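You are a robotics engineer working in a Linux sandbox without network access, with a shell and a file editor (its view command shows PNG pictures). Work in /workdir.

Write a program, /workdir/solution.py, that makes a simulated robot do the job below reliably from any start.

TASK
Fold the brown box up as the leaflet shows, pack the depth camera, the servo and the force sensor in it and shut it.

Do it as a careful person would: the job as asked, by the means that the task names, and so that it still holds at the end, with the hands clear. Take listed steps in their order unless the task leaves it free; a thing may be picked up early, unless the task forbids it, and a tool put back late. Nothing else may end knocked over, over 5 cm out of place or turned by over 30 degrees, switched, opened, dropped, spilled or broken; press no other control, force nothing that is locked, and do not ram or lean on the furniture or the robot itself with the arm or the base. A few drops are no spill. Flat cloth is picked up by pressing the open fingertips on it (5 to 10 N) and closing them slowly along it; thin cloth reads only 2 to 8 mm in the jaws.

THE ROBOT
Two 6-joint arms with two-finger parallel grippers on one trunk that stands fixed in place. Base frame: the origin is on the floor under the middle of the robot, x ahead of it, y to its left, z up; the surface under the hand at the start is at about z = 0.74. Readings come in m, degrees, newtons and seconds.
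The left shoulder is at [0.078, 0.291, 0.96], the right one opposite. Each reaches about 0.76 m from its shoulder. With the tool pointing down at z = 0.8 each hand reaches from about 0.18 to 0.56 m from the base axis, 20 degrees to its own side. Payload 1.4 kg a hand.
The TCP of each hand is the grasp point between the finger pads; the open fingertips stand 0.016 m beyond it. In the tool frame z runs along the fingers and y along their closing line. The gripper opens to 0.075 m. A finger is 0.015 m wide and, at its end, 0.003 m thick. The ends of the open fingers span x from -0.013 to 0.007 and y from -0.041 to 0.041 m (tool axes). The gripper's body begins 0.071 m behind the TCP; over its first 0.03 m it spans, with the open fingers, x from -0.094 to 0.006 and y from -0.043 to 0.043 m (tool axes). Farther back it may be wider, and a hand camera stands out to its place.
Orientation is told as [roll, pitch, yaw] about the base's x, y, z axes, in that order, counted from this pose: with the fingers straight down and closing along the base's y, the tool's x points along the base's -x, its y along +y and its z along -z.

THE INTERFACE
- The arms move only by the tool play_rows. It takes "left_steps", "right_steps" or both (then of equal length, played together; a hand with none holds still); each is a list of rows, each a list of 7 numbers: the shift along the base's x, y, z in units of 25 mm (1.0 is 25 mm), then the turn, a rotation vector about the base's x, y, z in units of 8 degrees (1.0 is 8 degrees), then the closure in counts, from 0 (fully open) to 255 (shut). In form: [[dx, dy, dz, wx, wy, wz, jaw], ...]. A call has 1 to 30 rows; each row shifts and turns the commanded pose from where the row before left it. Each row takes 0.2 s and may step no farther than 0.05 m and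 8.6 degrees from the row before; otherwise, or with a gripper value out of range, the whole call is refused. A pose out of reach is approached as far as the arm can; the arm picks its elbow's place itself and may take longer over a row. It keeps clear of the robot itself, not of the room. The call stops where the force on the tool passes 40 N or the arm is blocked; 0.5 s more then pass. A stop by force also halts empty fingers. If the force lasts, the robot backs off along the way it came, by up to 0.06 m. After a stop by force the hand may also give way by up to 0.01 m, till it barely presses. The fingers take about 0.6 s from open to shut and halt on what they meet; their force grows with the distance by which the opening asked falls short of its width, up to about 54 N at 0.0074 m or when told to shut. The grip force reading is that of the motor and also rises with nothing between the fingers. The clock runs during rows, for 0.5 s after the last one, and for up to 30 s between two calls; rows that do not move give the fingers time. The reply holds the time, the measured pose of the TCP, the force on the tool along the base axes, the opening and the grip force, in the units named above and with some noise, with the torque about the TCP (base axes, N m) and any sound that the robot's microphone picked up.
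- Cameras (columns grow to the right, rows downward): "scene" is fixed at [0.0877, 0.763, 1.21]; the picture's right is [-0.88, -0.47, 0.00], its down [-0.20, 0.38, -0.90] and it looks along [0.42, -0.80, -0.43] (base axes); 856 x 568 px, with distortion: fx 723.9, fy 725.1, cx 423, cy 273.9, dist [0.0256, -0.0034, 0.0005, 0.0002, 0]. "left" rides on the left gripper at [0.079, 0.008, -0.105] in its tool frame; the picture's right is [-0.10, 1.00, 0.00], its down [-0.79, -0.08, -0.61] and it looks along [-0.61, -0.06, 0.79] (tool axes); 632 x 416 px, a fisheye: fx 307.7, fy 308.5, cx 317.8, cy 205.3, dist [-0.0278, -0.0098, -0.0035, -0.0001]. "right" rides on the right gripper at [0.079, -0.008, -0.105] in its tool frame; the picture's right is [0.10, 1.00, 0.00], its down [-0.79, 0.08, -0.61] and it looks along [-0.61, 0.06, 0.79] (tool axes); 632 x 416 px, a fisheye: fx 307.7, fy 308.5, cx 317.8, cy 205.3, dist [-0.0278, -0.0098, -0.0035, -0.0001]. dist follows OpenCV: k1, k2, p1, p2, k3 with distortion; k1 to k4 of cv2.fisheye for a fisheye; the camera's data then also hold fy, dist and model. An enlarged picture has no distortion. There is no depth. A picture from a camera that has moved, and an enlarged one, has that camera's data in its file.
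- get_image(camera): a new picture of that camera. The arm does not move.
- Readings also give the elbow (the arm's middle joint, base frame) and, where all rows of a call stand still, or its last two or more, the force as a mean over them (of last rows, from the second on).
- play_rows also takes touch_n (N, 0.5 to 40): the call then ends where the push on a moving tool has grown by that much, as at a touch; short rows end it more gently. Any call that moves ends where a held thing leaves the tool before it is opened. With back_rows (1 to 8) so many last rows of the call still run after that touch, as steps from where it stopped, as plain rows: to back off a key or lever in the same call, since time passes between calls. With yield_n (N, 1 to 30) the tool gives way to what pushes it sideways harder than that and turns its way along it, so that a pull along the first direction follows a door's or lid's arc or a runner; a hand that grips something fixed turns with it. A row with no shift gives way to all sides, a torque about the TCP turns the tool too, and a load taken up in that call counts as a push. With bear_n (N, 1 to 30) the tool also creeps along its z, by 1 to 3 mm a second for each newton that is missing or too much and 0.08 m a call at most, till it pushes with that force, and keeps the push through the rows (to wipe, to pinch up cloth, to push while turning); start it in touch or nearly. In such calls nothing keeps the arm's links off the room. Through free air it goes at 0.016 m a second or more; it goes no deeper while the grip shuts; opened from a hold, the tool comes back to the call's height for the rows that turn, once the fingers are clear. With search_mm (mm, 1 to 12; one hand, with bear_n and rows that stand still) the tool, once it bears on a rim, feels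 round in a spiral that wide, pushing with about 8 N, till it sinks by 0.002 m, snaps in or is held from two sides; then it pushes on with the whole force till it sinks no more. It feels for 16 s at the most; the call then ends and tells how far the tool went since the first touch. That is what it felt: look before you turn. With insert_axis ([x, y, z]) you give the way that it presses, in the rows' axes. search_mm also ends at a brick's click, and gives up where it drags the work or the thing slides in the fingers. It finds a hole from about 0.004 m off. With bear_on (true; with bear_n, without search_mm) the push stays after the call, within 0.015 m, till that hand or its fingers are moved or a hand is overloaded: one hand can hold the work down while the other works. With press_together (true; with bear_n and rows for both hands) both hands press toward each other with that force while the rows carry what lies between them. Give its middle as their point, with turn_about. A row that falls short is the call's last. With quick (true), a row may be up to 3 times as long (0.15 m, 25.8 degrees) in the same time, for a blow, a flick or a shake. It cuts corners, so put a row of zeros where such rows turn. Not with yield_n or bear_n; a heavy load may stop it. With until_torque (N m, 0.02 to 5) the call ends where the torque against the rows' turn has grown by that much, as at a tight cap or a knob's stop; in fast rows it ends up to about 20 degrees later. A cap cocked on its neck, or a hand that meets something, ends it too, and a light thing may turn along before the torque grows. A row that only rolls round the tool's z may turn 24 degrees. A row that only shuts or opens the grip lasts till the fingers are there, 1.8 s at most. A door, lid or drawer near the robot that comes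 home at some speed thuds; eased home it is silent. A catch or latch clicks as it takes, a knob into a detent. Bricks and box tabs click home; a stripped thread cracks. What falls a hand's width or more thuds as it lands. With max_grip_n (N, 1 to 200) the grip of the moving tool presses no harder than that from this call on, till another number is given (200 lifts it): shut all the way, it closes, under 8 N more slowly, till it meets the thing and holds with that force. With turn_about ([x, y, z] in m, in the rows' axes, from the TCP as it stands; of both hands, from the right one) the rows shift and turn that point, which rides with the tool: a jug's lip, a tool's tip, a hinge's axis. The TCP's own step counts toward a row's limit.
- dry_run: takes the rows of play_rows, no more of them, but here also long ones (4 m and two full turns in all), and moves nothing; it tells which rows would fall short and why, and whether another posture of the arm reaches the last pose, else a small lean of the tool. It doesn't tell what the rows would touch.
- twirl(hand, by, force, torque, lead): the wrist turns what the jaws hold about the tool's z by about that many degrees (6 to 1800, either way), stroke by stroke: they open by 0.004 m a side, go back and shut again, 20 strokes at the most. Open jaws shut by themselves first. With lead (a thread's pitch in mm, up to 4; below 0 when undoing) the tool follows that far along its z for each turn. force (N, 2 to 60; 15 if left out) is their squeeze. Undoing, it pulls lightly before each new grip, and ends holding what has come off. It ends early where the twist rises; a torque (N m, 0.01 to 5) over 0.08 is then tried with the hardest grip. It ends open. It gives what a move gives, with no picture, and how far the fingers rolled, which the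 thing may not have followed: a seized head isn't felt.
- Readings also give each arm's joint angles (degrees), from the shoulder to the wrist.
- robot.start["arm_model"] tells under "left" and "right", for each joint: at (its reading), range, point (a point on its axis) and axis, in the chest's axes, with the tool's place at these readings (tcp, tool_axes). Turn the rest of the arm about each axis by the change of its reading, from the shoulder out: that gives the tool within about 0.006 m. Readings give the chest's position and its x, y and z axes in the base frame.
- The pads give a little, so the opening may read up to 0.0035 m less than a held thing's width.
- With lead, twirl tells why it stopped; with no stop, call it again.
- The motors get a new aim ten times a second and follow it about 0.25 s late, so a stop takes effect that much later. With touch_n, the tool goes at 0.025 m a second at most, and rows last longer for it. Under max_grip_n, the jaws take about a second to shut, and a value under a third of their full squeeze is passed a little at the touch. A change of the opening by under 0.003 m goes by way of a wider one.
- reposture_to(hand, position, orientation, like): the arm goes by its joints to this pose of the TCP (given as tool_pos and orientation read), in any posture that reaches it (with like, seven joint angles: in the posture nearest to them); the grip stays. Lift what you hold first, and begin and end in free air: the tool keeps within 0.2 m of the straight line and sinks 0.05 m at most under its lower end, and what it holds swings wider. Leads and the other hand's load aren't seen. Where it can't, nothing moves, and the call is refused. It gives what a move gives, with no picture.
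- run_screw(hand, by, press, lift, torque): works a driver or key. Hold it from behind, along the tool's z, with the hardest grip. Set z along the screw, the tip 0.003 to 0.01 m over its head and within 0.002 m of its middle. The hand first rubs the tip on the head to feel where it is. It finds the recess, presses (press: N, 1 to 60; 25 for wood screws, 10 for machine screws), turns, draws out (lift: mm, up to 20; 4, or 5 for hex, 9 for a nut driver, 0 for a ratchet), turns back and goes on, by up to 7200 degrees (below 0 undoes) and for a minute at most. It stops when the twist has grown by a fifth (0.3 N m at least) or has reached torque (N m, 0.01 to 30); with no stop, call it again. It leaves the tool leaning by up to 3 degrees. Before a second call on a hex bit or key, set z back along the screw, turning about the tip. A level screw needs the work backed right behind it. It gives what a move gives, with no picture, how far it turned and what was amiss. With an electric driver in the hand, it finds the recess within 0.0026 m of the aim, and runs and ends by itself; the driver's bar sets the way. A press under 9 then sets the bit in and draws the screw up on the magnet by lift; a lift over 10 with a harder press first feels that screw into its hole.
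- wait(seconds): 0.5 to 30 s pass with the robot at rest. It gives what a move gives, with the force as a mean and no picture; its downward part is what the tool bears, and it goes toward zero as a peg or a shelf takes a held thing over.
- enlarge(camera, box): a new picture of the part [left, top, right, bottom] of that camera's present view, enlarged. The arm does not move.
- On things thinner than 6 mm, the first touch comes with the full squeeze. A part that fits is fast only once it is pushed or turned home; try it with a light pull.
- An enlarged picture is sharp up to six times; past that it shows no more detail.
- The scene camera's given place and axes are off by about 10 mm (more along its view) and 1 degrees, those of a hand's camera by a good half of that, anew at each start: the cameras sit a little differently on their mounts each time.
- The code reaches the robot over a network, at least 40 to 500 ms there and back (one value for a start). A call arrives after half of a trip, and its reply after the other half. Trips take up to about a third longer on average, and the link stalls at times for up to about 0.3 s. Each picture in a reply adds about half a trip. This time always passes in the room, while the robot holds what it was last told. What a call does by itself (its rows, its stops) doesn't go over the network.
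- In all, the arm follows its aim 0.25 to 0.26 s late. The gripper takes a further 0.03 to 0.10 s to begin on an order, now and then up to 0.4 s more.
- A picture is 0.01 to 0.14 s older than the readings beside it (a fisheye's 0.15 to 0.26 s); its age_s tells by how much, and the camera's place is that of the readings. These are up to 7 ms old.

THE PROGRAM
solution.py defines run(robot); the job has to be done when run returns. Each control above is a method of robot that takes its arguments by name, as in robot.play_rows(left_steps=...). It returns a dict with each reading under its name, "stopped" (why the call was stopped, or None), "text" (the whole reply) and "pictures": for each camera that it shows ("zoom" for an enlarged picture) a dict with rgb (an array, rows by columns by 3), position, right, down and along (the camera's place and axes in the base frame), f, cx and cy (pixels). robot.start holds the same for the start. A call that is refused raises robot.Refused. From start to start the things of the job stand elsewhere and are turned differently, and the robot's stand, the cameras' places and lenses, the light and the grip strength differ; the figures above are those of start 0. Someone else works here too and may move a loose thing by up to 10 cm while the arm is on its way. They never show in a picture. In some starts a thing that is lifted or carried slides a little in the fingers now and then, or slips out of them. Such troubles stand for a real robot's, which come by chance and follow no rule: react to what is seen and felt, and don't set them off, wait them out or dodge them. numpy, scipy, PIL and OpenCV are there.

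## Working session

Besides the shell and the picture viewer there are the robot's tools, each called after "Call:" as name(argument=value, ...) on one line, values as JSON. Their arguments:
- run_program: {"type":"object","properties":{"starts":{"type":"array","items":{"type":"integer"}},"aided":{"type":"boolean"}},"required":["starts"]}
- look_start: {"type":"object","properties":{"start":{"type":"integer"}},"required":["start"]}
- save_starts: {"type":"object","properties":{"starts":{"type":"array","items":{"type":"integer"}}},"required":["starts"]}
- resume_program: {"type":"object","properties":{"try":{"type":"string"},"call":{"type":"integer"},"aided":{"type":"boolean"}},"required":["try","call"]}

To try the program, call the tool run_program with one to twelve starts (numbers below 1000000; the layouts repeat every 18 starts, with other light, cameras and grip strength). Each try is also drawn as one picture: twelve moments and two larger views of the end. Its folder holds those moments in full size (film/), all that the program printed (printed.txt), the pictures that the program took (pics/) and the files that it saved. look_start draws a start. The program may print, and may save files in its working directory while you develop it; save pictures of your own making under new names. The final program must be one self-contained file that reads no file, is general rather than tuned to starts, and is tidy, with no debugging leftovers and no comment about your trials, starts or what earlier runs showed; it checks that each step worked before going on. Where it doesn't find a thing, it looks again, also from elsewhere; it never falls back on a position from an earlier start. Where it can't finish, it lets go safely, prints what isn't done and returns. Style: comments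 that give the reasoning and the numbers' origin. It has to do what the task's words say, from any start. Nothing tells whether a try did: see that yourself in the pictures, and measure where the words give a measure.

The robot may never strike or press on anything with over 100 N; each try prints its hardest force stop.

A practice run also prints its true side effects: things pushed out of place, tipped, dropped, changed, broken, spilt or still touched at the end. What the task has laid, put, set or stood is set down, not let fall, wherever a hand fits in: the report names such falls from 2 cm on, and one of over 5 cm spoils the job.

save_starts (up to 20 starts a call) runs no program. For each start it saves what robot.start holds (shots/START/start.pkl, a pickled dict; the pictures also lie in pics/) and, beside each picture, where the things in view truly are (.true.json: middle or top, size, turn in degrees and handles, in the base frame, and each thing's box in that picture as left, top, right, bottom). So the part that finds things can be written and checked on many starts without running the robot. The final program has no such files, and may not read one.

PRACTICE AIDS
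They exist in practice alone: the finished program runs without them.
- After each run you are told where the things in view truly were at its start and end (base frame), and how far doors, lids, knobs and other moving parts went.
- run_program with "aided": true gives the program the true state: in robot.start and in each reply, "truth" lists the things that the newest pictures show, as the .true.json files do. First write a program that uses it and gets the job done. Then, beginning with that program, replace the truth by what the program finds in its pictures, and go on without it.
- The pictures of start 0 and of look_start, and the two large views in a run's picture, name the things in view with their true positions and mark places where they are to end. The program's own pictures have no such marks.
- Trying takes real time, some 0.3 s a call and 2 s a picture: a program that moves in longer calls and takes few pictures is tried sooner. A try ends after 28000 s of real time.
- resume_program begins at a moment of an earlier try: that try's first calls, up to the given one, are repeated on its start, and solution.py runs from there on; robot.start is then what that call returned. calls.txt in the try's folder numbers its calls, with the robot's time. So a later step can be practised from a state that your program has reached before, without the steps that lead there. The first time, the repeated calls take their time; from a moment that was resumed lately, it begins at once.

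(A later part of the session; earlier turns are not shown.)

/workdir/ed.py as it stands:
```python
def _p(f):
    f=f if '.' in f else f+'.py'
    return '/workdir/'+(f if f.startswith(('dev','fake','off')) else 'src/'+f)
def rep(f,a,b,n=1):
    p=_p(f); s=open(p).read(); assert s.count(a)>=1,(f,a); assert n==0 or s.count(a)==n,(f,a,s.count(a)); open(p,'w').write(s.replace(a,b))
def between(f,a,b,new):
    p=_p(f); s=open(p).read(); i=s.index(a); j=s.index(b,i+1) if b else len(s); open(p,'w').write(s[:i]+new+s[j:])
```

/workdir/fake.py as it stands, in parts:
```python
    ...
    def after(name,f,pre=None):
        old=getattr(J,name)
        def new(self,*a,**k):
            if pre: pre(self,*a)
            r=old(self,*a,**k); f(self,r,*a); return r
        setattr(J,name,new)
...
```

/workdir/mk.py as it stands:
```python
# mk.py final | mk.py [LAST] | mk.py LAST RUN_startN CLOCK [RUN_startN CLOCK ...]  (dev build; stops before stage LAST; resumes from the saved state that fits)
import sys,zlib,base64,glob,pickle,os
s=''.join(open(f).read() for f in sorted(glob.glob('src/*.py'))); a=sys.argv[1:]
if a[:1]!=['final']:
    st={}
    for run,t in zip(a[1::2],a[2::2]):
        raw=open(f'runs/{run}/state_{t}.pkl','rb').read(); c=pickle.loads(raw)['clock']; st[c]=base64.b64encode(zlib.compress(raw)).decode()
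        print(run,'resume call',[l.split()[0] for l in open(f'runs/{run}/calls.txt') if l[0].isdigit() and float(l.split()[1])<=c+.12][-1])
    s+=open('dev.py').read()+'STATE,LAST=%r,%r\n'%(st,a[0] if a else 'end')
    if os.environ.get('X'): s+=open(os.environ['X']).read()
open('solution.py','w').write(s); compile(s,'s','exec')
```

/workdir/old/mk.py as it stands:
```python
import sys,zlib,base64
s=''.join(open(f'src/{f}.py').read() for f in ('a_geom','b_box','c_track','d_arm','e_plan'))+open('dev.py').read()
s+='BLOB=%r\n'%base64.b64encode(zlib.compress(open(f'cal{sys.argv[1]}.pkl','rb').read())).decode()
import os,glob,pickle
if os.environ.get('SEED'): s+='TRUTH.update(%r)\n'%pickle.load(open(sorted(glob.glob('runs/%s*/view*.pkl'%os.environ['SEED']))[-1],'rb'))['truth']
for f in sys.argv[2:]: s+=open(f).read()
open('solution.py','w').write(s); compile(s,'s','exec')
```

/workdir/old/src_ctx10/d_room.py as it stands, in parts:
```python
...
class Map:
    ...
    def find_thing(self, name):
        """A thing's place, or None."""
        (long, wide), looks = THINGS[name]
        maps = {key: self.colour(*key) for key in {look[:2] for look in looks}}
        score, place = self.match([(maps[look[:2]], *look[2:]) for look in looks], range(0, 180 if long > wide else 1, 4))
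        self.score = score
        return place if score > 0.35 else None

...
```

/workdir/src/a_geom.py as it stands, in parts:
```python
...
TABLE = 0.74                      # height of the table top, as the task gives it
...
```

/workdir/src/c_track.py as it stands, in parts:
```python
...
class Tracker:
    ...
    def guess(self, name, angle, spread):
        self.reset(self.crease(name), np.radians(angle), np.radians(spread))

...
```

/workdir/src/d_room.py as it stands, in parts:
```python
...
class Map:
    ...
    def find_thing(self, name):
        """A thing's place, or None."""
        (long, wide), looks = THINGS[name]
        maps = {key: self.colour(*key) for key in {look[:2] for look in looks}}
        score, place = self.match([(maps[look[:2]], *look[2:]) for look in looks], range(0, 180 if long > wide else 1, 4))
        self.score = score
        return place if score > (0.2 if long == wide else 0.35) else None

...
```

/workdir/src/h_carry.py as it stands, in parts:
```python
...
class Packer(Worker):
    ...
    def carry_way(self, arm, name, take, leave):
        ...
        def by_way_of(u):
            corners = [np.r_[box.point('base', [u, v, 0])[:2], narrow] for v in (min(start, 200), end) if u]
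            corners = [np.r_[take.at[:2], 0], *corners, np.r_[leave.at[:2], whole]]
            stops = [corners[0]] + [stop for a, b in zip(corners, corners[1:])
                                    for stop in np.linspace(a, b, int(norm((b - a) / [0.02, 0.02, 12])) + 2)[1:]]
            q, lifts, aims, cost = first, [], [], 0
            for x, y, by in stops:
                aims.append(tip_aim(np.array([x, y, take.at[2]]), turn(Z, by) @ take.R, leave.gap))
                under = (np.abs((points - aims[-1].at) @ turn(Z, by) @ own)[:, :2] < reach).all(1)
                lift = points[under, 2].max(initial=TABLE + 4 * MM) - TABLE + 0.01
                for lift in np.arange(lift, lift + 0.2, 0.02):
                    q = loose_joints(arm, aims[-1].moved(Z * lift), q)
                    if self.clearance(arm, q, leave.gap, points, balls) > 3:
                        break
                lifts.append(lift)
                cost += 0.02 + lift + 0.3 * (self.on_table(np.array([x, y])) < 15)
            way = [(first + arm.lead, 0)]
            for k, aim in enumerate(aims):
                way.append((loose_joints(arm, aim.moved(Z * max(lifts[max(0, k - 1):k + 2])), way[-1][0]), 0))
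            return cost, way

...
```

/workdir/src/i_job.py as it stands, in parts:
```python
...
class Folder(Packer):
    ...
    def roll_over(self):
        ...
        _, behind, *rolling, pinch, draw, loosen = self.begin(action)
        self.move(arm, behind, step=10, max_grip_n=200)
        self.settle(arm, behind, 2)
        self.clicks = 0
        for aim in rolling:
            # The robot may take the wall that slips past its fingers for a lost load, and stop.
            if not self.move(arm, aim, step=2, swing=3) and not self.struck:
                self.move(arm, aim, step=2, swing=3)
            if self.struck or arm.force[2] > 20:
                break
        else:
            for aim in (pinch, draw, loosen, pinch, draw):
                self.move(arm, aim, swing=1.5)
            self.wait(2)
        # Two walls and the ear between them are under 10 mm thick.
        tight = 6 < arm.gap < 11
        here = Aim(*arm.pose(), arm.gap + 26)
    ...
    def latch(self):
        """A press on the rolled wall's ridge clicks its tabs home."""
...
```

```bash
cd /workdir && python3 - <<'E'
from ed import *
rep('d_room',"return place if score > (0.2 if long == wide else 0.35) else None","return place if score > 0.35 else None")
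rep('h_carry',"- TABLE + 0.01\n","- TABLE + 0.018\n")
rep('h_carry',"max(lifts[max(0, k - 1):k + 2])","max(lifts[max(0, k - 2):k + 3])")
E
grep -n "roll_over\|latch\|shut" fake.py; python3 mk.py && (time python3 fake.py 6 11 2>&1 | tail -20); tail -32 runs/fk_6/log.txt | cut -c1-150 | grep -v "bear\|settle\|travel"
```

```text
55:    after('roll_over',lambda self,r:[self.tracker.guess(n,a,1) for n,a in M['LATCHED'].items()])
56:    after('latch',lambda self,r:self.tracker.fix(M['LATCHED']))
6 clock 518 cpu 17 LIMIT 0 TRUNK 0 aside 0  518 EXC roll the inner wall over till its tabs click Trouble('it did not work') [run:2224 inner_wall:2107 step:2048]
11 clock 543 cpu 25 LIMIT 0 TRUNK 0 aside 1  543 EXC roll the inner wall over till its tabs click Trouble('it did not work') [run:2224 inner_wall:2107 step:2048]
 459 ROLL_OVER
 459   use roll_over left [1 0] [0 23.4 46.8] 0s
 464    . roll_over l [0 -66 60] [0 0 24] g 34 0 
 469    . roll_over l [0 -65 22] [0 0 24] g 32 0 
 472    . leave l [0 -65 112] [0 0 24] g 58 0 
 472   use look_across left [30 -25] [1.1 23.5 42] 0s
 475   use look_across left [0 50] [5.5 26.8 22.5] 0s
 479 ROLL_OVER
 479   use roll_over left [1 0] [0 23.4 46.8] 0s
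 483    . roll_over l [0 -66 60] [0 0 24] g 34 0 
 489    . roll_over l [0 -65 22] [0 0 24] g 32 0 
 492    . leave l [0 -65 112] [0 0 24] g 58 0 
 492   use look_across left [30 -25] [1.1 23.5 42] 0s
 494   use look_across left [0 50] [5.5 26.8 22.5] 0s
 498 ROLL_OVER
 498   use roll_over left [1 0] [0 23.4 46.8] 0s
 503    . roll_over l [0 -66 60] [0 0 24] g 34 0 
 508    . roll_over l [0 -65 22] [0 0 24] g 32 0 
 512    . leave l [0 -65 112] [0 0 24] g 58 0 
 512   use look_across left [30 -25] [1.1 23.5 42] 0s
 514   use look_across left [0 50] [5.5 26.8 22.5] 0s
 518 EXC roll the inner wall over till its tabs click Trouble('it did not work') [run:2224 inner_wall:2107 step:2048]
real	0m46.815s
user	0m28.677s
sys	0m0.183s
```

```bash
cd /workdir && sed -n 1,75p fake.py | cut -c1-220
```

```text
# kinematic dry test of solution.py (dev build) with stubbed vision and ideal outcomes.  fake.py START...
import sys,pickle,json,glob,os,time,numpy as np
from scipy.spatial.transform import Rotation as Rot
def layout(s):
    T={}
    for f in glob.glob(f'/workdir/shots/{s}/pics/*.true.json'):
        t=json.load(open(f))
        for x in (t if isinstance(t,list) else t['things']): T[x['name']]=x
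    return T
def one(s):
    st=pickle.load(open(f'/workdir/shots/{s}/start.pkl','rb')); T=layout(s)
    os.makedirs(f'/workdir/runs/fk_{s}',exist_ok=True); os.chdir(f'/workdir/runs/fk_{s}'); M={}; exec(compile(open('/workdir/solution.py').read(),'solution.py','exec'),M)
    W=dict(hold=None); M['print']=lambda *a,**k:k and print(*a,**k)
    class R:
        class Refused(Exception): pass
        def __init__(s): s.start=dict(st); s.r=dict(s.start,text='',stopped=None); del s.r['pictures']; s.K={n:M['Chain'](st['arm_model'][n],st['chest position']) for n in('left','right')}
        def wait(s,seconds): s.r['clock']+=seconds+.3; return s.r
        def get_image(s,camera): return dict(pictures=st['pictures'],text='',stopped=None)
        def dry_run(s,**k): return dict(text='')
        def play_rows(s,**k):
            for n in s.K:
                for r in k.get(n+'_steps',[]):
                    r=np.array(r); assert np.linalg.norm(r[:3])<=2 and np.linalg.norm(r[3:6])<=1.075 and 0<=r[6]<=255,r
                    p,O,q=W.get('c'+n) or (s.r[n+'_tool_pos'],Rot.from_euler('xyz',s.r[n+'_orientation'],degrees=True),np.radians(s.r[n+'_joint angles'])[[0,1,3,4,5,6]])
                    p=p+r[:3]*.025; O=Rot.from_rotvec(r[3:6]*8,degrees=True)*O; A=O.as_matrix()@M['DOWN']; K=s.K[n]; q1=K.solve(p,A,q); gap=max(W.get(n,0),.075*(1-r[6]/255))
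                    if K.margin(q1)<0: M['log']('LIMIT',n,None if q1 is None else np.degrees(q1).round())
                    if M['off_trunk'](p,A)<-15: M['log']('TRUNK',n,M['off_trunk'](p,A))
                    q=q if q1 is None else q1; W['c'+n]=p,O,q; tip=min((p+A@[0,k*gap/2,.016] for k in(1,-1)),key=lambda t:t[2]); F=np.zeros(3)
                    if tip[2]<.742:
                        ax,pt=K.forward(q)[2:]; Jc=np.cross(ax,tip-pt).T; C=Jc/M['Arm'].STIFFNESS@Jc.T; F[2]=(.742-tip[2])/C[2,2]
                        if gap>.005: F[:2]=-W.get('F',F*0)[:2]; F[2]-=C[2,:2]@F[:2]/C[2,2]
                        q=q+Jc.T@F/M['Arm'].STIFFNESS; p,A=K.forward(q)[:2]
                    s.r.update({n+'_tool_pos':p,n+'_orientation':Rot.from_matrix(A@M['DOWN']).as_euler('xyz',degrees=True),n+'_finger_gap':gap,n+'_contact_force':F if tip[2]<.76 else np.array([0,0,24]),n+'_joint angles':
            s.r['clock']+=.8+.2*len(k.get('left_steps') or k['right_steps']); return s.r
    J,Tr=M['Job'],M['Tracker']; pl=lambda t:np.r_[t['centre'][:2],np.radians(t['yaw'])]
    def survey(self):
        self.tracker.x[Tr.PLACE]=b=pl(T['brown box']); self.things={n:pl(T[n]) if n in T else np.array([.4,(-.35,.38,.28)[i],0]) for i,n in enumerate(M['THINGS'])}
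        f=f'/workdir/shots/{s}/room.pkl'
        self.leaflet,self.edge=pickle.load(open(f,'rb'))[:2] if os.path.exists(f) else (np.zeros((0,3)),(np.array([1.,0]),b[0]-.2))
        if os.path.exists(f): self.things=pickle.load(open(f,'rb'))[2]
    J.survey=survey; J.view=lambda self,arm:None; Tr.follow=lambda self,*v:True; J.look_round=lambda self:None
    def see_thing(self,view,name,near):
        if W.get('to') is not None and W['hold']: self.things[name]=W['to'](self.box)[[0,1,3]]; W.update(to=None,hold=None,left=0,right=0)
        else: W['hold']=name; W.update(left=M['THINGS'][name][0][1]*.002,right=M['THINGS'][name][0][1]*.002)
    J.see_thing=see_thing
    def after(name,f,pre=None):
        old=getattr(J,name)
        def new(self,*a,**k):
            if pre: pre(self,*a)
            r=old(self,*a,**k); f(self,r,*a); return r
        setattr(J,name,new)
    after('choose',lambda self,r,plan,*a:W.update(to=r.settings[2]) if 'carry' in plan.__qualname__ else None)
    after('drag',lambda self,r:self.tracker.x.__setitem__(Tr.PLACE,self.place))
    after('push_ear',lambda self,r,n,to:self.tracker.guess(n,89,1))
    after('roll_over',lambda self,r:[self.tracker.guess(n,a,1) for n,a in M['LATCHED'].items()])
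    after('latch',lambda self,r:self.tracker.fix(M['LATCHED']))
    after('raise_back',lambda self,r:W.update(left=0,right=0),lambda self:W.update({self.roles()[0].name:.008}))
    oldb=J.bite
    def bite(self,name,to=None):
        try: oldb(self,name,*[to]*(to is not None))
        except M['Trouble'] as e:
            if 'no posture' in str(e): raise
        self.tracker.guess(name,self.angle(name)+22 if to is None else {'flap':65}.get(name,82 if name[0]=='side' else 90),1)
        if name=='top': self.tracker.guess('inner',0,1)
    J.bite=bite
    old=J.move; J.move=lambda self,arm,*a,**k:(W.update(F=a[-1].force),old(self,arm,*a,**k))[1]
    r=R(); t=time.time(); M['run'](r); L=open('log.txt').read().split('\n')
    print(s,'clock %d cpu %d'%(r.r['clock'],time.time()-t),'LIMIT',sum('LIMIT' in l for l in L),'TRUNK',sum('TRUNK' in l for l in L),'aside',sum('SET_AS' in l for l in L),*[l[:200] for l in L if 'TROUBLE' in l][:1],*[l[:
for s in sys.argv[1:]: one(s)
```

```bash
cd /workdir && python3 - <<'E'
from ed import *
rep('i_job',"arm.force[2] > 20:","arm.force[2] > 25:")
E
python3 mk.py && (python3 fake.py 6 & python3 fake.py 11; wait) 2>&1 | tail -20; grep -h "use roll\|use latch\|use shut" runs/fk_{6,11}/log.txt
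```

```text
6 clock 603 cpu 17 LIMIT 0 TRUNK 0 aside 0  603 EXC roll the inner wall over till its tabs click Trouble('it did not work') [run:2224 inner_wall:2107 step:2048]
11 clock 628 cpu 23 LIMIT 0 TRUNK 0 aside 1  628 EXC roll the inner wall over till its tabs click Trouble('it did not work') [run:2224 inner_wall:2107 step:2048]
 405   use roll_over left [1 0] [0 26.2 45.6] 0s
 471   use roll_over left [1 0] [0 23.4 46.8] 0s
 504   use roll_over left [1 0] [0 23.4 46.8] 0s
 537   use roll_over left [1 0] [0 23.4 46.8] 0s
 570   use roll_over left [1 0] [0 23.4 46.8] 0s
 430   use roll_over right [-1 0] [0 26.1 47.8] 0s
 496   use roll_over right [-1 0] [0 23.4 46.8] 0s
 529   use roll_over right [-1 0] [0 23.4 46.8] 0s
 562   use roll_over right [-1 0] [0 23.4 46.8] 0s
 595   use roll_over right [-1 0] [0 23.4 46.8] 0s
```

```bash
cd /workdir && python3 - <<'E'
from ed import *
rep('fake',"after('roll_over',lambda self,r:[self.tracker.guess(n,a,1) for n,a in M['LATCHED'].items()])","after('roll_over',lambda self,r:[self.tracker.guess(n,a,1) for n,a in M['LATCHED'].items()] and self.latch())")
E
(python3 fake.py 6 & python3 fake.py 11; wait) 2>&1 | tail -20; grep -h "use roll\|use latch\|use shut" runs/fk_{6,11}/log.txt; grep "both\|shut" runs/fk_6/log.txt | cut -c1-120 | tail -12
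```

```text
6 clock 870 cpu 43 LIMIT 0 TRUNK 0 aside 0
11 clock 899 cpu 49 LIMIT 0 TRUNK 0 aside 1
 405   use roll_over left [1 0] [0 26.2 45.6] 0s
 471   use latch left [1 0] [0 24.1 90.5] 0s
 794   use shut right [-1 0] [0 24.3 29] 0s
 794   use shut left [1 0] [3 30.2 39.1] 0s
 430   use roll_over right [-1 0] [0 26.1 47.8] 0s
 496   use latch right [-1 0] [0 24.1 90.5] 0s
 831   use shut left [1 0] [3 24.3 29] 0s
 831   use shut right [-1 0] [0 30.2 40.8] 0s
 829    . shut l [-0 -109 73] [0 0 24] g 0 0 
 830    . shut l [0 -109 92] [0 0 24] g 0 0 
 831    . shut r [-1 50 49] [0 0 24] g 71 0 
 833    . both l [0 -76 93] [0 0 24] g 0 0 r [-1 49 44] [0 0 24] g 71 0 
 835    . both l [-0 -66 88] [0 0 24] g 0 0 r [-1 45 47] [0 0 24] g 71 0 
 836    . both l [-0 -51 84] [0 0 24] g 0 0 r [-1 38 52] [0 0 24] g 71 0 
 838    . both l [-0 -42 83] [0 0 24] g 0 0 r [-1 35 55] [0 0 24] g 71 0 
 840    . both l [-0 -48 65] [0 0 24] g 0 0 r [-1 32 43] [0 0 24] g 71 0 
 841    . both l [-0 -84 61] [0 0 24] g 0 0 r [-1 45 29] [0 0 0] g 71 0 
 843    . both l [0 -92 75] [0 0 24] g 0 0 r [-1 44 25] [0 0 0] g 71 0 
 858    . shut r [-0 89 84] [0 0 24] g 75 0 
 860    . shut l [-6 -57 118] [0 0 24] g 75 0 
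```

Call:
run_program(starts=[36,37,38,39,40,41,42,44,45,47,49,52], aided=true)

```text
start 36: the program ran to its end; ended at 1761 s after 974 calls; force stops 2, the hardest at 40 N; side effects: kit is still touched; picture: runs/068_start36/film.png
truly, at the start (base frame, m): brown box middle [0.514, 0.03, 0.741], turned -169.0 degrees; depth camera middle [0.509, -0.331, 0.75], turned 34.0 degrees; brown box inside top [0.514, 0.028, 0.743], turned -169.0 degrees; servo middle [0.5, 0.39, 0.75], turned -44.0 degrees; force sensor middle [0.416, 0.334, 0.749], turned 169.0 degrees; brown box right front ear middle [0.384, 0.1, 0.741], turned to -0.0 degrees (shut 90.0, open 0.0); brown box inner wall middle [0.486, 0.17, 0.741], turned to 0.0 degrees (shut 90.0, open 0.0); brown box wall top middle [0.491, 0.145, 0.741], turned to 0.0 degrees (shut 90.0, open 0.0); brown box front wall middle [0.496, 0.12, 0.741], turned to -0.0 degrees (shut 90.0, open 0.0); brown box right side middle [0.402, 0.008, 0.741], turned to 0.0 degrees (shut 90.0, open 0.0); brown box left front ear middle [0.608, 0.144, 0.741], turned to -0.0 degrees (shut 90.0, open 0.0); brown box right lid wing middle [0.447, -0.168, 0.741], turned to 0.0 degrees (shut 90.0, open 0.0); brown box lid flap middle [0.564, -0.226, 0.741], turned to 0.0 degrees (shut 90.0, open 0.0); brown box right back ear middle [0.42, -0.082, 0.741], turned to 0.0 degrees (shut 90.0, open 0.0); brown box left side middle [0.626, 0.052, 0.741], turned to 0.0 degrees (shut 90.0, open 0.0); brown box back wall middle [0.532, -0.06, 0.741], turned to -0.0 degrees (shut 90.0, open 0.0)
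truly, at the end (base frame, m): brown box middle [0.404, 0.079, 0.741], turned -173.0 degrees; depth camera middle [0.509, -0.331, 0.75], turned 34.0 degrees; brown box inside top [0.405, 0.078, 0.743], turned -173.0 degrees; servo middle [0.5, 0.39, 0.75], turned -44.0 degrees; force sensor middle [0.416, 0.334, 0.749], turned 169.0 degrees; brown box wall top middle [0.396, 0.145, 0.787], turned to 84.6 degrees (shut 90.0, open 0.0); brown box back wall middle [0.416, -0.012, 0.742], turned to 0.2 degrees (shut 90.0, open 0.0); brown box inner wall middle [0.397, 0.141, 0.765], turned to 94.5 degrees (shut 90.0, open 0.0); brown box front wall middle [0.396, 0.148, 0.764], turned to 89.4 degrees (shut 90.0, open 0.0); brown box right back ear middle [0.347, 0.004, 0.764], turned to 85.8 degrees (shut 90.0, open 0.0); brown box left back ear middle [0.478, 0.024, 0.764], turned to 94.6 degrees (shut 90.0, open 0.0); brown box right front ear middle [0.333, 0.137, 0.765], turned to 89.6 degrees (shut 90.0, open 0.0); brown box right side middle [0.313, 0.068, 0.764], turned to 88.9 degrees (shut 90.0, open 0.0); brown box left side middle [0.496, 0.091, 0.764], turned to 88.9 degrees (shut 90.0, open 0.0); brown box lid middle [0.426, -0.098, 0.742], turned to -0.2 degrees (shut 90.0, open 0.0); brown box right lid wing middle [0.324, -0.113, 0.742], turned to 0.3 degrees (shut 90.0, open 0.0)
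truly, parts that move: brown box right front ear turns from 90 (shut) to 0 (open) degrees: -0 at the start, -10.3 to 151 on the way, 89.6 at the end; brown box inner wall turns from 90 (shut) to 0 (open) degrees: 0 at the start, 0 to 110.2 on the way, 94.5 at the end; brown box wall top turns from 90 (shut) to 0 (open) degrees: 0 at the start, -0.1 to 97.3 on the way, 84.6 at the end; brown box front wall turns from 90 (shut) to 0 (open) degrees: -0 at the start, -0.3 to 90.6 on the way, 89.4 at the end; brown box right side turns from 90 (shut) to 0 (open) degrees: 0 at the start, 0 to 139.4 on the way, 88.9 at the end; brown box left front ear turns from 90 (shut) to 0 (open) degrees: -0 at the start, -18.6 to 149.4 on the way, 89.6 at the end; brown box right lid wing turns from 90 (shut) to 0 (open) degrees: 0 at the start, 0 to 0.4 on the way, 0.3 at the end; brown box lid flap turns from 90 (shut) to 0 (open) degrees: 0 at the start, 0 to 0.6 on the way, 0.3 at the end

start 37: the program ran to its end; ended at 2469 s after 1556 calls; force stops 2, the hardest at 40 N; side effects: kit lid is still touched; picture: runs/068_start37/film.png
truly, at the start (base frame, m): brown box middle [0.336, -0.061, 0.741], turned -153.0 degrees; depth camera middle [0.356, -0.464, 0.75], turned -171.0 degrees; brown box inside top [0.337, -0.062, 0.743], turned -153.0 degrees; servo middle [0.499, 0.259, 0.75], turned -87.0 degrees; force sensor middle [0.574, 0.187, 0.749], turned 70.0 degrees; brown box inner wall middle [0.27, 0.066, 0.741], turned to 0.0 degrees (shut 90.0, open 0.0); brown box wall top middle [0.282, 0.044, 0.741], turned to -0.0 degrees (shut 90.0, open 0.0); brown box front wall middle [0.294, 0.021, 0.741], turned to -0.0 degrees (shut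 90.0, open 0.0); brown box right back ear middle [0.277, -0.194, 0.741], turned to 0.0 degrees (shut 90.0, open 0.0); brown box right side middle [0.235, -0.113, 0.741], turned to 0.0 degrees (shut 90.0, open 0.0); brown box left front ear middle [0.394, 0.075, 0.741], turned to -0.0 degrees (shut 90.0, open 0.0); brown box back wall middle [0.378, -0.142, 0.741], turned to -0.0 degrees (shut 90.0, open 0.0); brown box right front ear middle [0.191, -0.029, 0.741], turned to -0.0 degrees (shut 90.0, open 0.0); brown box right lid wing middle [0.327, -0.269, 0.741], turned to 0.0 degrees (shut 90.0, open 0.0); brown box lid middle [0.418, -0.219, 0.741], turned to -0.0 degrees (shut 90.0, open 0.0); brown box left side middle [0.437, -0.008, 0.741], turned to 0.0 degrees (shut 90.0, open 0.0)
truly, at the end (base frame, m): brown box middle [0.435, 0.083, 0.741], turned -179.0 degrees; depth camera middle [0.435, 0.054, 0.753], turned 179.0 degrees; brown box inside top [0.435, 0.081, 0.743], turned -179.0 degrees; servo middle [0.486, 0.097, 0.753], turned -180.0 degrees; force sensor middle [0.395, 0.097, 0.752], turned 27.0 degrees; brown box lid middle [0.437, 0.004, 0.808], turned to 106.6 degrees (shut 90.0, open 0.0); brown box lid flap middle [0.436, 0.055, 0.856], turned to 78.8 degrees (shut 90.0, open 0.0); brown box wall top middle [0.433, 0.149, 0.787], turned to 82.4 degrees (shut 90.0, open 0.0); brown box back wall middle [0.437, -0.008, 0.747], turned to 15.3 degrees (shut 90.0, open 0.0); brown box left lid wing middle [0.521, 0.022, 0.801], turned to 97.4 degrees (shut 90.0, open 0.0); brown box right lid wing middle [0.352, 0.018, 0.801], turned to 98.1 degrees (shut 90.0, open 0.0); brown box inner wall middle [0.434, 0.145, 0.765], turned to 96.6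 degrees (shut 90.0, open 0.0); brown box front wall middle [0.433, 0.152, 0.764], turned to 89.4 degrees (shut 90.0, open 0.0); brown box left back ear middle [0.518, 0.042, 0.764], turned to 156.1 degrees (shut 90.0, open 0.0); brown box right back ear middle [0.355, 0.038, 0.764], turned to 154.8 degrees (shut 90.0, open 0.0); brown box left side middle [0.527, 0.085, 0.764], turned to 88.8 degrees (shut 90.0, open 0.0)
truly, parts that move: brown box inner wall turns from 90 (shut) to 0 (open) degrees: 0 at the start, -0.8 to 109.2 on the way, 96.6 at the end; brown box wall top turns from 90 (shut) to 0 (open) degrees: -0 at the start, -0.6 to 96.8 on the way, 82.4 at the end; brown box front wall turns from 90 (shut) to 0 (open) degrees: -0 at the start, -0.4 to 90.6 on the way, 89.4 at the end; brown box right back ear turns from 90 (shut) to 0 (open) degrees: 0 at the start, -13.6 to 170.6 on the way, 154.8 at the end; brown box right side turns from 90 (shut) to 0 (open) degrees: 0 at the start, 0 to 140.8 on the way, 88.8 at the end; brown box left front ear turns from 90 (shut) to 0 (open) degrees: -0 at the start, -8.8 to 153.9 on the way, 89.6 at the end; brown box back wall turns from 90 (shut) to 0 (open) degrees: -0 at the start, -0.6 to 28.6 on the way, 15.3 at the end; brown box right front ear turns from 90 (shut) to 0 (open) degrees: -0 at the start, -13.6 to 150.1 on the way, 89.6 at the end
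raise the back wall: the box is not as it was expected; looking again
shut the lid: the box is not as it was expected; looking again

start 38: the program ran to its end; ended at 1379 s after 800 calls; force stops 7, the hardest at 52 N; side effects: kit is still touched; picture: runs/068_start38/film.png
truly, at the start (base frame, m): brown box middle [0.456, 0.055, 0.741], turned -166.0 degrees; depth camera middle [0.454, -0.442, 0.75], turned 69.0 degrees; brown box inside top [0.456, 0.054, 0.743], turned -166.0 degrees; servo middle [0.433, 0.246, 0.75], turned -137.0 degrees; force sensor middle [0.553, 0.274, 0.749], turned -71.0 degrees; brown box right front ear middle [0.323, 0.12, 0.741], turned to -0.0 degrees (shut 90.0, open 0.0); brown box wall top middle [0.428, 0.17, 0.741], turned to -0.0 degrees (shut 90.0, open 0.0); brown box inner wall middle [0.422, 0.194, 0.741], turned to 0.0 degrees (shut 90.0, open 0.0); brown box front wall middle [0.434, 0.144, 0.741], turned to -0.0 degrees (shut 90.0, open 0.0); brown box right side middle [0.345, 0.028, 0.741], turned to 0.0 degrees (shut 90.0, open 0.0); brown box left front ear middle [0.544, 0.174, 0.741], turned to -0.0 degrees (shut 90.0, open 0.0); brown box right back ear middle [0.367, -0.06, 0.741], turned to 0.0 degrees (shut 90.0, open 0.0); brown box left side middle [0.567, 0.083, 0.741], turned to 0.0 degrees (shut 90.0, open 0.0); brown box right lid wing middle [0.398, -0.145, 0.741], turned to 0.0 degrees (shut 90.0, open 0.0); brown box back wall middle [0.478, -0.034, 0.741], turned to -0.0 degrees (shut 90.0, open 0.0); brown box left back ear middle [0.588, -0.006, 0.741], turned to 0.0 degrees (shut 90.0, open 0.0)
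truly, at the end (base frame, m): brown box middle [0.403, 0.079, 0.741], turned -174.0 degrees; depth camera middle [0.454, -0.442, 0.75], turned 69.0 degrees; brown box inside top [0.403, 0.077, 0.743], turned -174.0 degrees; servo middle [0.423, 0.324, 0.75], turned -138.0 degrees; force sensor middle [0.553, 0.274, 0.749], turned -71.0 degrees; brown box wall top middle [0.396, 0.145, 0.787], turned to 88.7 degrees (shut 90.0, open 0.0); brown box back wall middle [0.412, -0.012, 0.741], turned to 0.0 degrees (shut 90.0, open 0.0); brown box front wall middle [0.396, 0.148, 0.764], turned to 89.3 degrees (shut 90.0, open 0.0); brown box inner wall middle [0.397, 0.141, 0.765], turned to 90.4 degrees (shut 90.0, open 0.0); brown box right back ear middle [0.343, 0.006, 0.764], turned to 87.1 degrees (shut 90.0, open 0.0); brown box left back ear middle [0.476, 0.019, 0.764], turned to 88.0 degrees (shut 90.0, open 0.0); brown box right front ear middle [0.333, 0.138, 0.764], turned to 89.6 degrees (shut 90.0, open 0.0); brown box right side middle [0.311, 0.07, 0.764], turned to 89.1 degrees (shut 90.0, open 0.0); brown box left side middle [0.494, 0.088, 0.764], turned to 89.1 degrees (shut 90.0, open 0.0); brown box lid middle [0.421, -0.098, 0.741], turned to -0.0 degrees (shut 90.0, open 0.0); brown box right lid wing middle [0.318, -0.112, 0.742], turned to 0.4 degrees (shut 90.0, open 0.0)
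truly, parts that move: brown box right front ear turns from 90 (shut) to 0 (open) degrees: -0 at the start, -18 to 153.2 on the way, 89.6 at the end; brown box wall top turns from 90 (shut) to 0 (open) degrees: -0 at the start, -0.1 to 97.4 on the way, 88.7 at the end; brown box inner wall turns from 90 (shut) to 0 (open) degrees: 0 at the start, -0.3 to 109.6 on the way, 90.4 at the end; brown box front wall turns from 90 (shut) to 0 (open) degrees: -0 at the start, -0.4 to 90.7 on the way, 89.3 at the end; brown box right side turns from 90 (shut) to 0 (open) degrees: 0 at the start, 0 to 142.5 on the way, 89.1 at the end; brown box left front ear turns from 90 (shut) to 0 (open) degrees: -0 at the start, -13.4 to 153.9 on the way, 89.6 at the end; brown box right back ear turns from 90 (shut) to 0 (open) degrees: 0 at the start, -18 to 151 on the way, 87.1 at the end; brown box left side turns from 90 (shut) to 0 (open) degrees: 0 at the start, 0 to 140.8 on the way, 89.1 at the end

start 39: the program ran to its end; ended at 3487 s after 1853 calls; force stops 0; side effects: none; picture: runs/068_start39/film.png
truly, at the start (base frame, m): brown box middle [0.336, 0.061, 0.741], turned -155.0 degrees; depth camera middle [0.436, -0.336, 0.75], turned 10.0 degrees; brown box inside top [0.337, 0.059, 0.743], turned -155.0 degrees; servo middle [0.368, 0.387, 0.75], turned -136.0 degrees; force sensor middle [0.251, 0.277, 0.749], turned -132.0 degrees; brown box right back ear middle [0.27, -0.07, 0.741], turned to 0.0 degrees (shut 90.0, open 0.0); brown box inner wall middle [0.276, 0.191, 0.741], turned to 0.0 degrees (shut 90.0, open 0.0); brown box right side middle [0.232, 0.013, 0.741], turned to 0.0 degrees (shut 90.0, open 0.0); brown box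 wall top middle [0.287, 0.168, 0.741], turned to -0.0 degrees (shut 90.0, open 0.0); brown box left front ear middle [0.4, 0.194, 0.741], turned to -0.0 degrees (shut 90.0, open 0.0); brown box front wall middle [0.297, 0.144, 0.741], turned to -0.0 degrees (shut 90.0, open 0.0); brown box back wall middle [0.374, -0.023, 0.741], turned to -0.0 degrees (shut 90.0, open 0.0); brown box right lid wing middle [0.317, -0.147, 0.741], turned to 0.0 degrees (shut 90.0, open 0.0); brown box lid middle [0.41, -0.101, 0.741], turned to -0.0 degrees (shut 90.0, open 0.0); brown box left side middle [0.44, 0.109, 0.741], turned to 0.0 degrees (shut 90.0, open 0.0); brown box right front ear middle [0.193, 0.099, 0.741], turned to -0.0 degrees (shut 90.0, open 0.0)
truly, at the end (base frame, m): brown box middle [0.407, 0.087, 0.741], turned -167.0 degrees; brown box wall top middle [0.392, 0.152, 0.787], turned to 81.2 degrees (shut 90.0, open 0.0); brown box front wall middle [0.392, 0.155, 0.764], turned to 89.4 degrees (shut 90.0, open 0.0); brown box lid flap middle [0.394, 0.143, 0.777], turned to 89.3 degrees (shut 90.0, open 0.0); brown box inner wall middle [0.393, 0.148, 0.765], turned to 97.8 degrees (shut 90.0, open 0.0); brown box right lid wing middle [0.323, 0.065, 0.774], turned to 91.2 degrees (shut 90.0, open 0.0); brown box right side middle [0.317, 0.067, 0.764], turned to 89.1 degrees (shut 90.0, open 0.0); brown box lid middle [0.408, 0.08, 0.791], turned to 89.4 degrees (shut 90.0, open 0.0)
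truly, parts that move: brown box right back ear turns from 90 (shut) to 0 (open) degrees: 0 at the start, -8.9 to 148.7 on the way, 89.3 at the end; brown box inner wall turns from 90 (shut) to 0 (open) degrees: 0 at the start, -0.2 to 110.5 on the way, 97.8 at the end; brown box right side turns from 90 (shut) to 0 (open) degrees: 0 at the start, 0 to 139.2 on the way, 89.1 at the end; brown box wall top turns from 90 (shut) to 0 (open) degrees: -0 at the start, -0 to 97.7 on the way, 81.2 at the end; brown box left front ear turns from 90 (shut) to 0 (open) degrees: -0 at the start, -10 to 156.6 on the way, 89.6 at the end; brown box front wall turns from 90 (shut) to 0 (open) degrees: -0 at the start, -0.3 to 91.6 on the way, 89.4 at the end; brown box back wall turns from 90 (shut) to 0 (open) degrees: -0 at the start, -0.6 to 90.6 on the way, 86.9 at the end; brown box right lid wing turns from 90 (shut) to 0 (open) degrees: 0 at the start, 0 to 153.4 on the way, 91.2 at the end
fold a wing in: no posture reaches the work; looking again
fold a wing in: no posture reaches the work; looking again
fold a wing in: no posture reaches the work; looking again
fold a wing in: no posture reaches the work; looking again
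fold a wing in: no posture reaches the work; looking again
fold a wing in: no posture reaches the work; looking again
fold a wing in: no posture reaches the work; looking again
fold a wing in: no posture reaches the work; looking again
fold a wing in: no posture reaches the work; looking again
fold a wing in: no posture reaches the work; looking again

start 40: the program ran to its end; ended at 2433 s after 1480 calls; force stops 6, the hardest at 52 N; side effects: none; picture: runs/068_start40/film.png
truly, at the start (base frame, m): brown box middle [0.378, -0.006, 0.741], turned -158.0 degrees; depth camera middle [0.317, -0.532, 0.75], turned 51.0 degrees; brown box inside top [0.379, -0.007, 0.743], turned -158.0 degrees; servo middle [0.435, 0.214, 0.75], turned 153.0 degrees; force sensor middle [0.311, 0.177, 0.749], turned 1.0 degrees; brown box front wall middle [0.343, 0.079, 0.741], turned to -0.0 degrees (shut 90.0, open 0.0); brown box right lid wing middle [0.351, -0.213, 0.741], turned to 0.0 degrees (shut 90.0, open 0.0); brown box wall top middle [0.334, 0.103, 0.741], turned to -0.0 degrees (shut 90.0, open 0.0); brown box inner wall middle [0.324, 0.127, 0.741], turned to 0.0 degrees (shut 90.0, open 0.0); brown box right back ear middle [0.308, -0.133, 0.741], turned to 0.0 degrees (shut 90.0, open 0.0); brown box right front ear middle [0.237, 0.038, 0.741], turned to -0.0 degrees (shut 90.0, open 0.0); brown box lid middle [0.446, -0.171, 0.741], turned to -0.0 degrees (shut 90.0, open 0.0); brown box back wall middle [0.413, -0.091, 0.741], turned to -0.0 degrees (shut 90.0, open 0.0); brown box left front ear middle [0.448, 0.125, 0.741], turned to -0.0 degrees (shut 90.0, open 0.0); brown box right side middle [0.273, -0.049, 0.741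], turned to 0.0 degrees (shut 90.0, open 0.0); brown box lid flap middle [0.477, -0.246, 0.741], turned to 0.0 degrees (shut 90.0, open 0.0)
truly, at the end (base frame, m): brown box middle [0.404, 0.093, 0.741], turned 176.0 degrees; brown box inside top [0.404, 0.092, 0.743], turned 176.0 degrees; brown box wall top middle [0.408, 0.159, 0.787], turned to 79.8 degrees (shut 90.0, open 0.0); brown box front wall middle [0.409, 0.163, 0.764], turned to 89.4 degrees (shut 90.0, open 0.0); brown box inner wall middle [0.408, 0.156, 0.766], turned to 99.1 degrees (shut 90.0, open 0.0); brown box lid flap middle [0.408, 0.151, 0.769], turned to 86.9 degrees (shut 90.0, open 0.0); brown box right side middle [0.312, 0.1, 0.764], turned to 89.1 degrees (shut 90.0, open 0.0); brown box right lid wing middle [0.317, 0.095, 0.77], turned to 89.3 degrees (shut 90.0, open 0.0); brown box lid middle [0.403, 0.086, 0.787], turned to 92.7 degrees (shut 90.0, open 0.0); brown box right back ear middle [0.333, 0.032, 0.764], turned to 89.4 degrees (shut 90.0, open 0.0)
truly, parts that move: brown box front wall turns from 90 (shut) to 0 (open) degrees: -0 at the start, -0.3 to 90.5 on the way, 89.4 at the end; brown box right lid wing turns from 90 (shut) to 0 (open) degrees: 0 at the start, 0 to 150.5 on the way, 89.3 at the end; brown box wall top turns from 90 (shut) to 0 (open) degrees: -0 at the start, -1 to 88.6 on the way, 79.8 at the end; brown box inner wall turns from 90 (shut) to 0 (open) degrees: 0 at the start, -0.8 to 110.2 on the way, 99.1 at the end; brown box right back ear turns from 90 (shut) to 0 (open) degrees: 0 at the start, -15.9 to 148.4 on the way, 89.4 at the end; brown box right front ear turns from 90 (shut) to 0 (open) degrees: -0 at the start, -16 to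 153.8 on the way, 89.6 at the end; brown box lid turns from 90 (shut) to 0 (open) degrees: -0 at the start, -0.3 to 92.7 on the way, 92.7 at the end; brown box back wall turns from 90 (shut) to 0 (open) degrees: -0 at the start, -0.6 to 90.6 on the way, 87.2 at the end

start 41: the program ran to its end; ended at 2454 s after 1310 calls; force stops 1, the hardest at 40 N; side effects: none; picture: runs/068_start41/film.png
truly, at the start (base frame, m): brown box middle [0.481, -0.017, 0.741], turned -177.0 degrees; depth camera middle [0.466, -0.436, 0.75], turned 124.0 degrees; brown box inside top [0.481, -0.019, 0.743], turned -177.0 degrees; servo middle [0.339, 0.165, 0.75], turned 53.0 degrees; force sensor middle [0.44, 0.284, 0.749], turned 101.0 degrees; brown box right front ear middle [0.362, 0.072, 0.741], turned to -0.0 degrees (shut 90.0, open 0.0); brown box inner wall middle [0.474, 0.126, 0.741], turned to 0.0 degrees (shut 90.0, open 0.0); brown box wall top middle [0.475, 0.1, 0.741], turned to -0.0 degrees (shut 90.0, open 0.0); brown box right side middle [0.367, -0.023, 0.741], turned to 0.0 degrees (shut 90.0, open 0.0); brown box right back ear middle [0.371, -0.114, 0.741], turned to 0.0 degrees (shut 90.0, open 0.0); brown box front wall middle [0.476, 0.075, 0.741], turned to -0.0 degrees (shut 90.0, open 0.0); brown box right lid wing middle [0.385, -0.203, 0.741], turned to 0.0 degrees (shut 90.0, open 0.0); brown box back wall middle [0.485, -0.109, 0.741], turned to -0.0 degrees (shut 90.0, open 0.0); brown box lid middle [0.489, -0.195, 0.741], turned to -0.0 degrees (shut 90.0, open 0.0); brown box left front ear middle [0.59, 0.083, 0.741], turned to -0.0 degrees (shut 90.0, open 0.0); brown box lid flap middle [0.493, -0.277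, 0.741], turned to 0.0 degrees (shut 90.0, open 0.0)
truly, at the end (base frame, m): brown box middle [0.406, 0.092, 0.741], turned -176.0 degrees; brown box wall top middle [0.401, 0.158, 0.787], turned to 86.1 degrees (shut 90.0, open 0.0); brown box lid flap middle [0.402, 0.149, 0.788], turned to 91.3 degrees (shut 90.0, open 0.0); brown box lid middle [0.406, 0.083, 0.796], turned to 84.8 degrees (shut 90.0, open 0.0); brown box front wall middle [0.401, 0.161, 0.764], turned to 89.3 degrees (shut 90.0, open 0.0); brown box right lid wing middle [0.32, 0.083, 0.78], turned to 93.0 degrees (shut 90.0, open 0.0); brown box left side middle [0.497, 0.098, 0.764], turned to 89.1 degrees (shut 90.0, open 0.0); brown box right side middle [0.314, 0.086, 0.764], turned to 89.1 degrees (shut 90.0, open 0.0); brown box back wall middle [0.41, 0.021, 0.764], turned to 86.4 degrees (shut 90.0, open 0.0); leaflet middle [0.814, -0.15, 0.873], turned -100.0 degrees
truly, parts that move: brown box right front ear turns from 90 (shut) to 0 (open) degrees: -0 at the start, -10.1 to 150.8 on the way, 89.6 at the end; brown box inner wall turns from 90 (shut) to 0 (open) degrees: 0 at the start, 0 to 109.8 on the way, 93 at the end; brown box wall top turns from 90 (shut) to 0 (open) degrees: -0 at the start, -1.2 to 97.6 on the way, 86.1 at the end; brown box right side turns from 90 (shut) to 0 (open) degrees: 0 at the start, 0 to 139.3 on the way, 89.1 at the end; brown box right back ear turns from 90 (shut) to 0 (open) degrees: 0 at the start, -10.1 to 149.5 on the way, 89.3 at the end; brown box front wall turns from 90 (shut) to 0 (open) degrees: -0 at the start, -0.3 to 90.5 on the way, 89.3 at the end; brown box right lid wing turns from 90 (shut) to 0 (open) degrees: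 0 at the start, 0 to 156.6 on the way, 93 at the end; brown box back wall turns from 90 (shut) to 0 (open) degrees: -0 at the start, -1.1 to 90.6 on the way, 86.4 at the end
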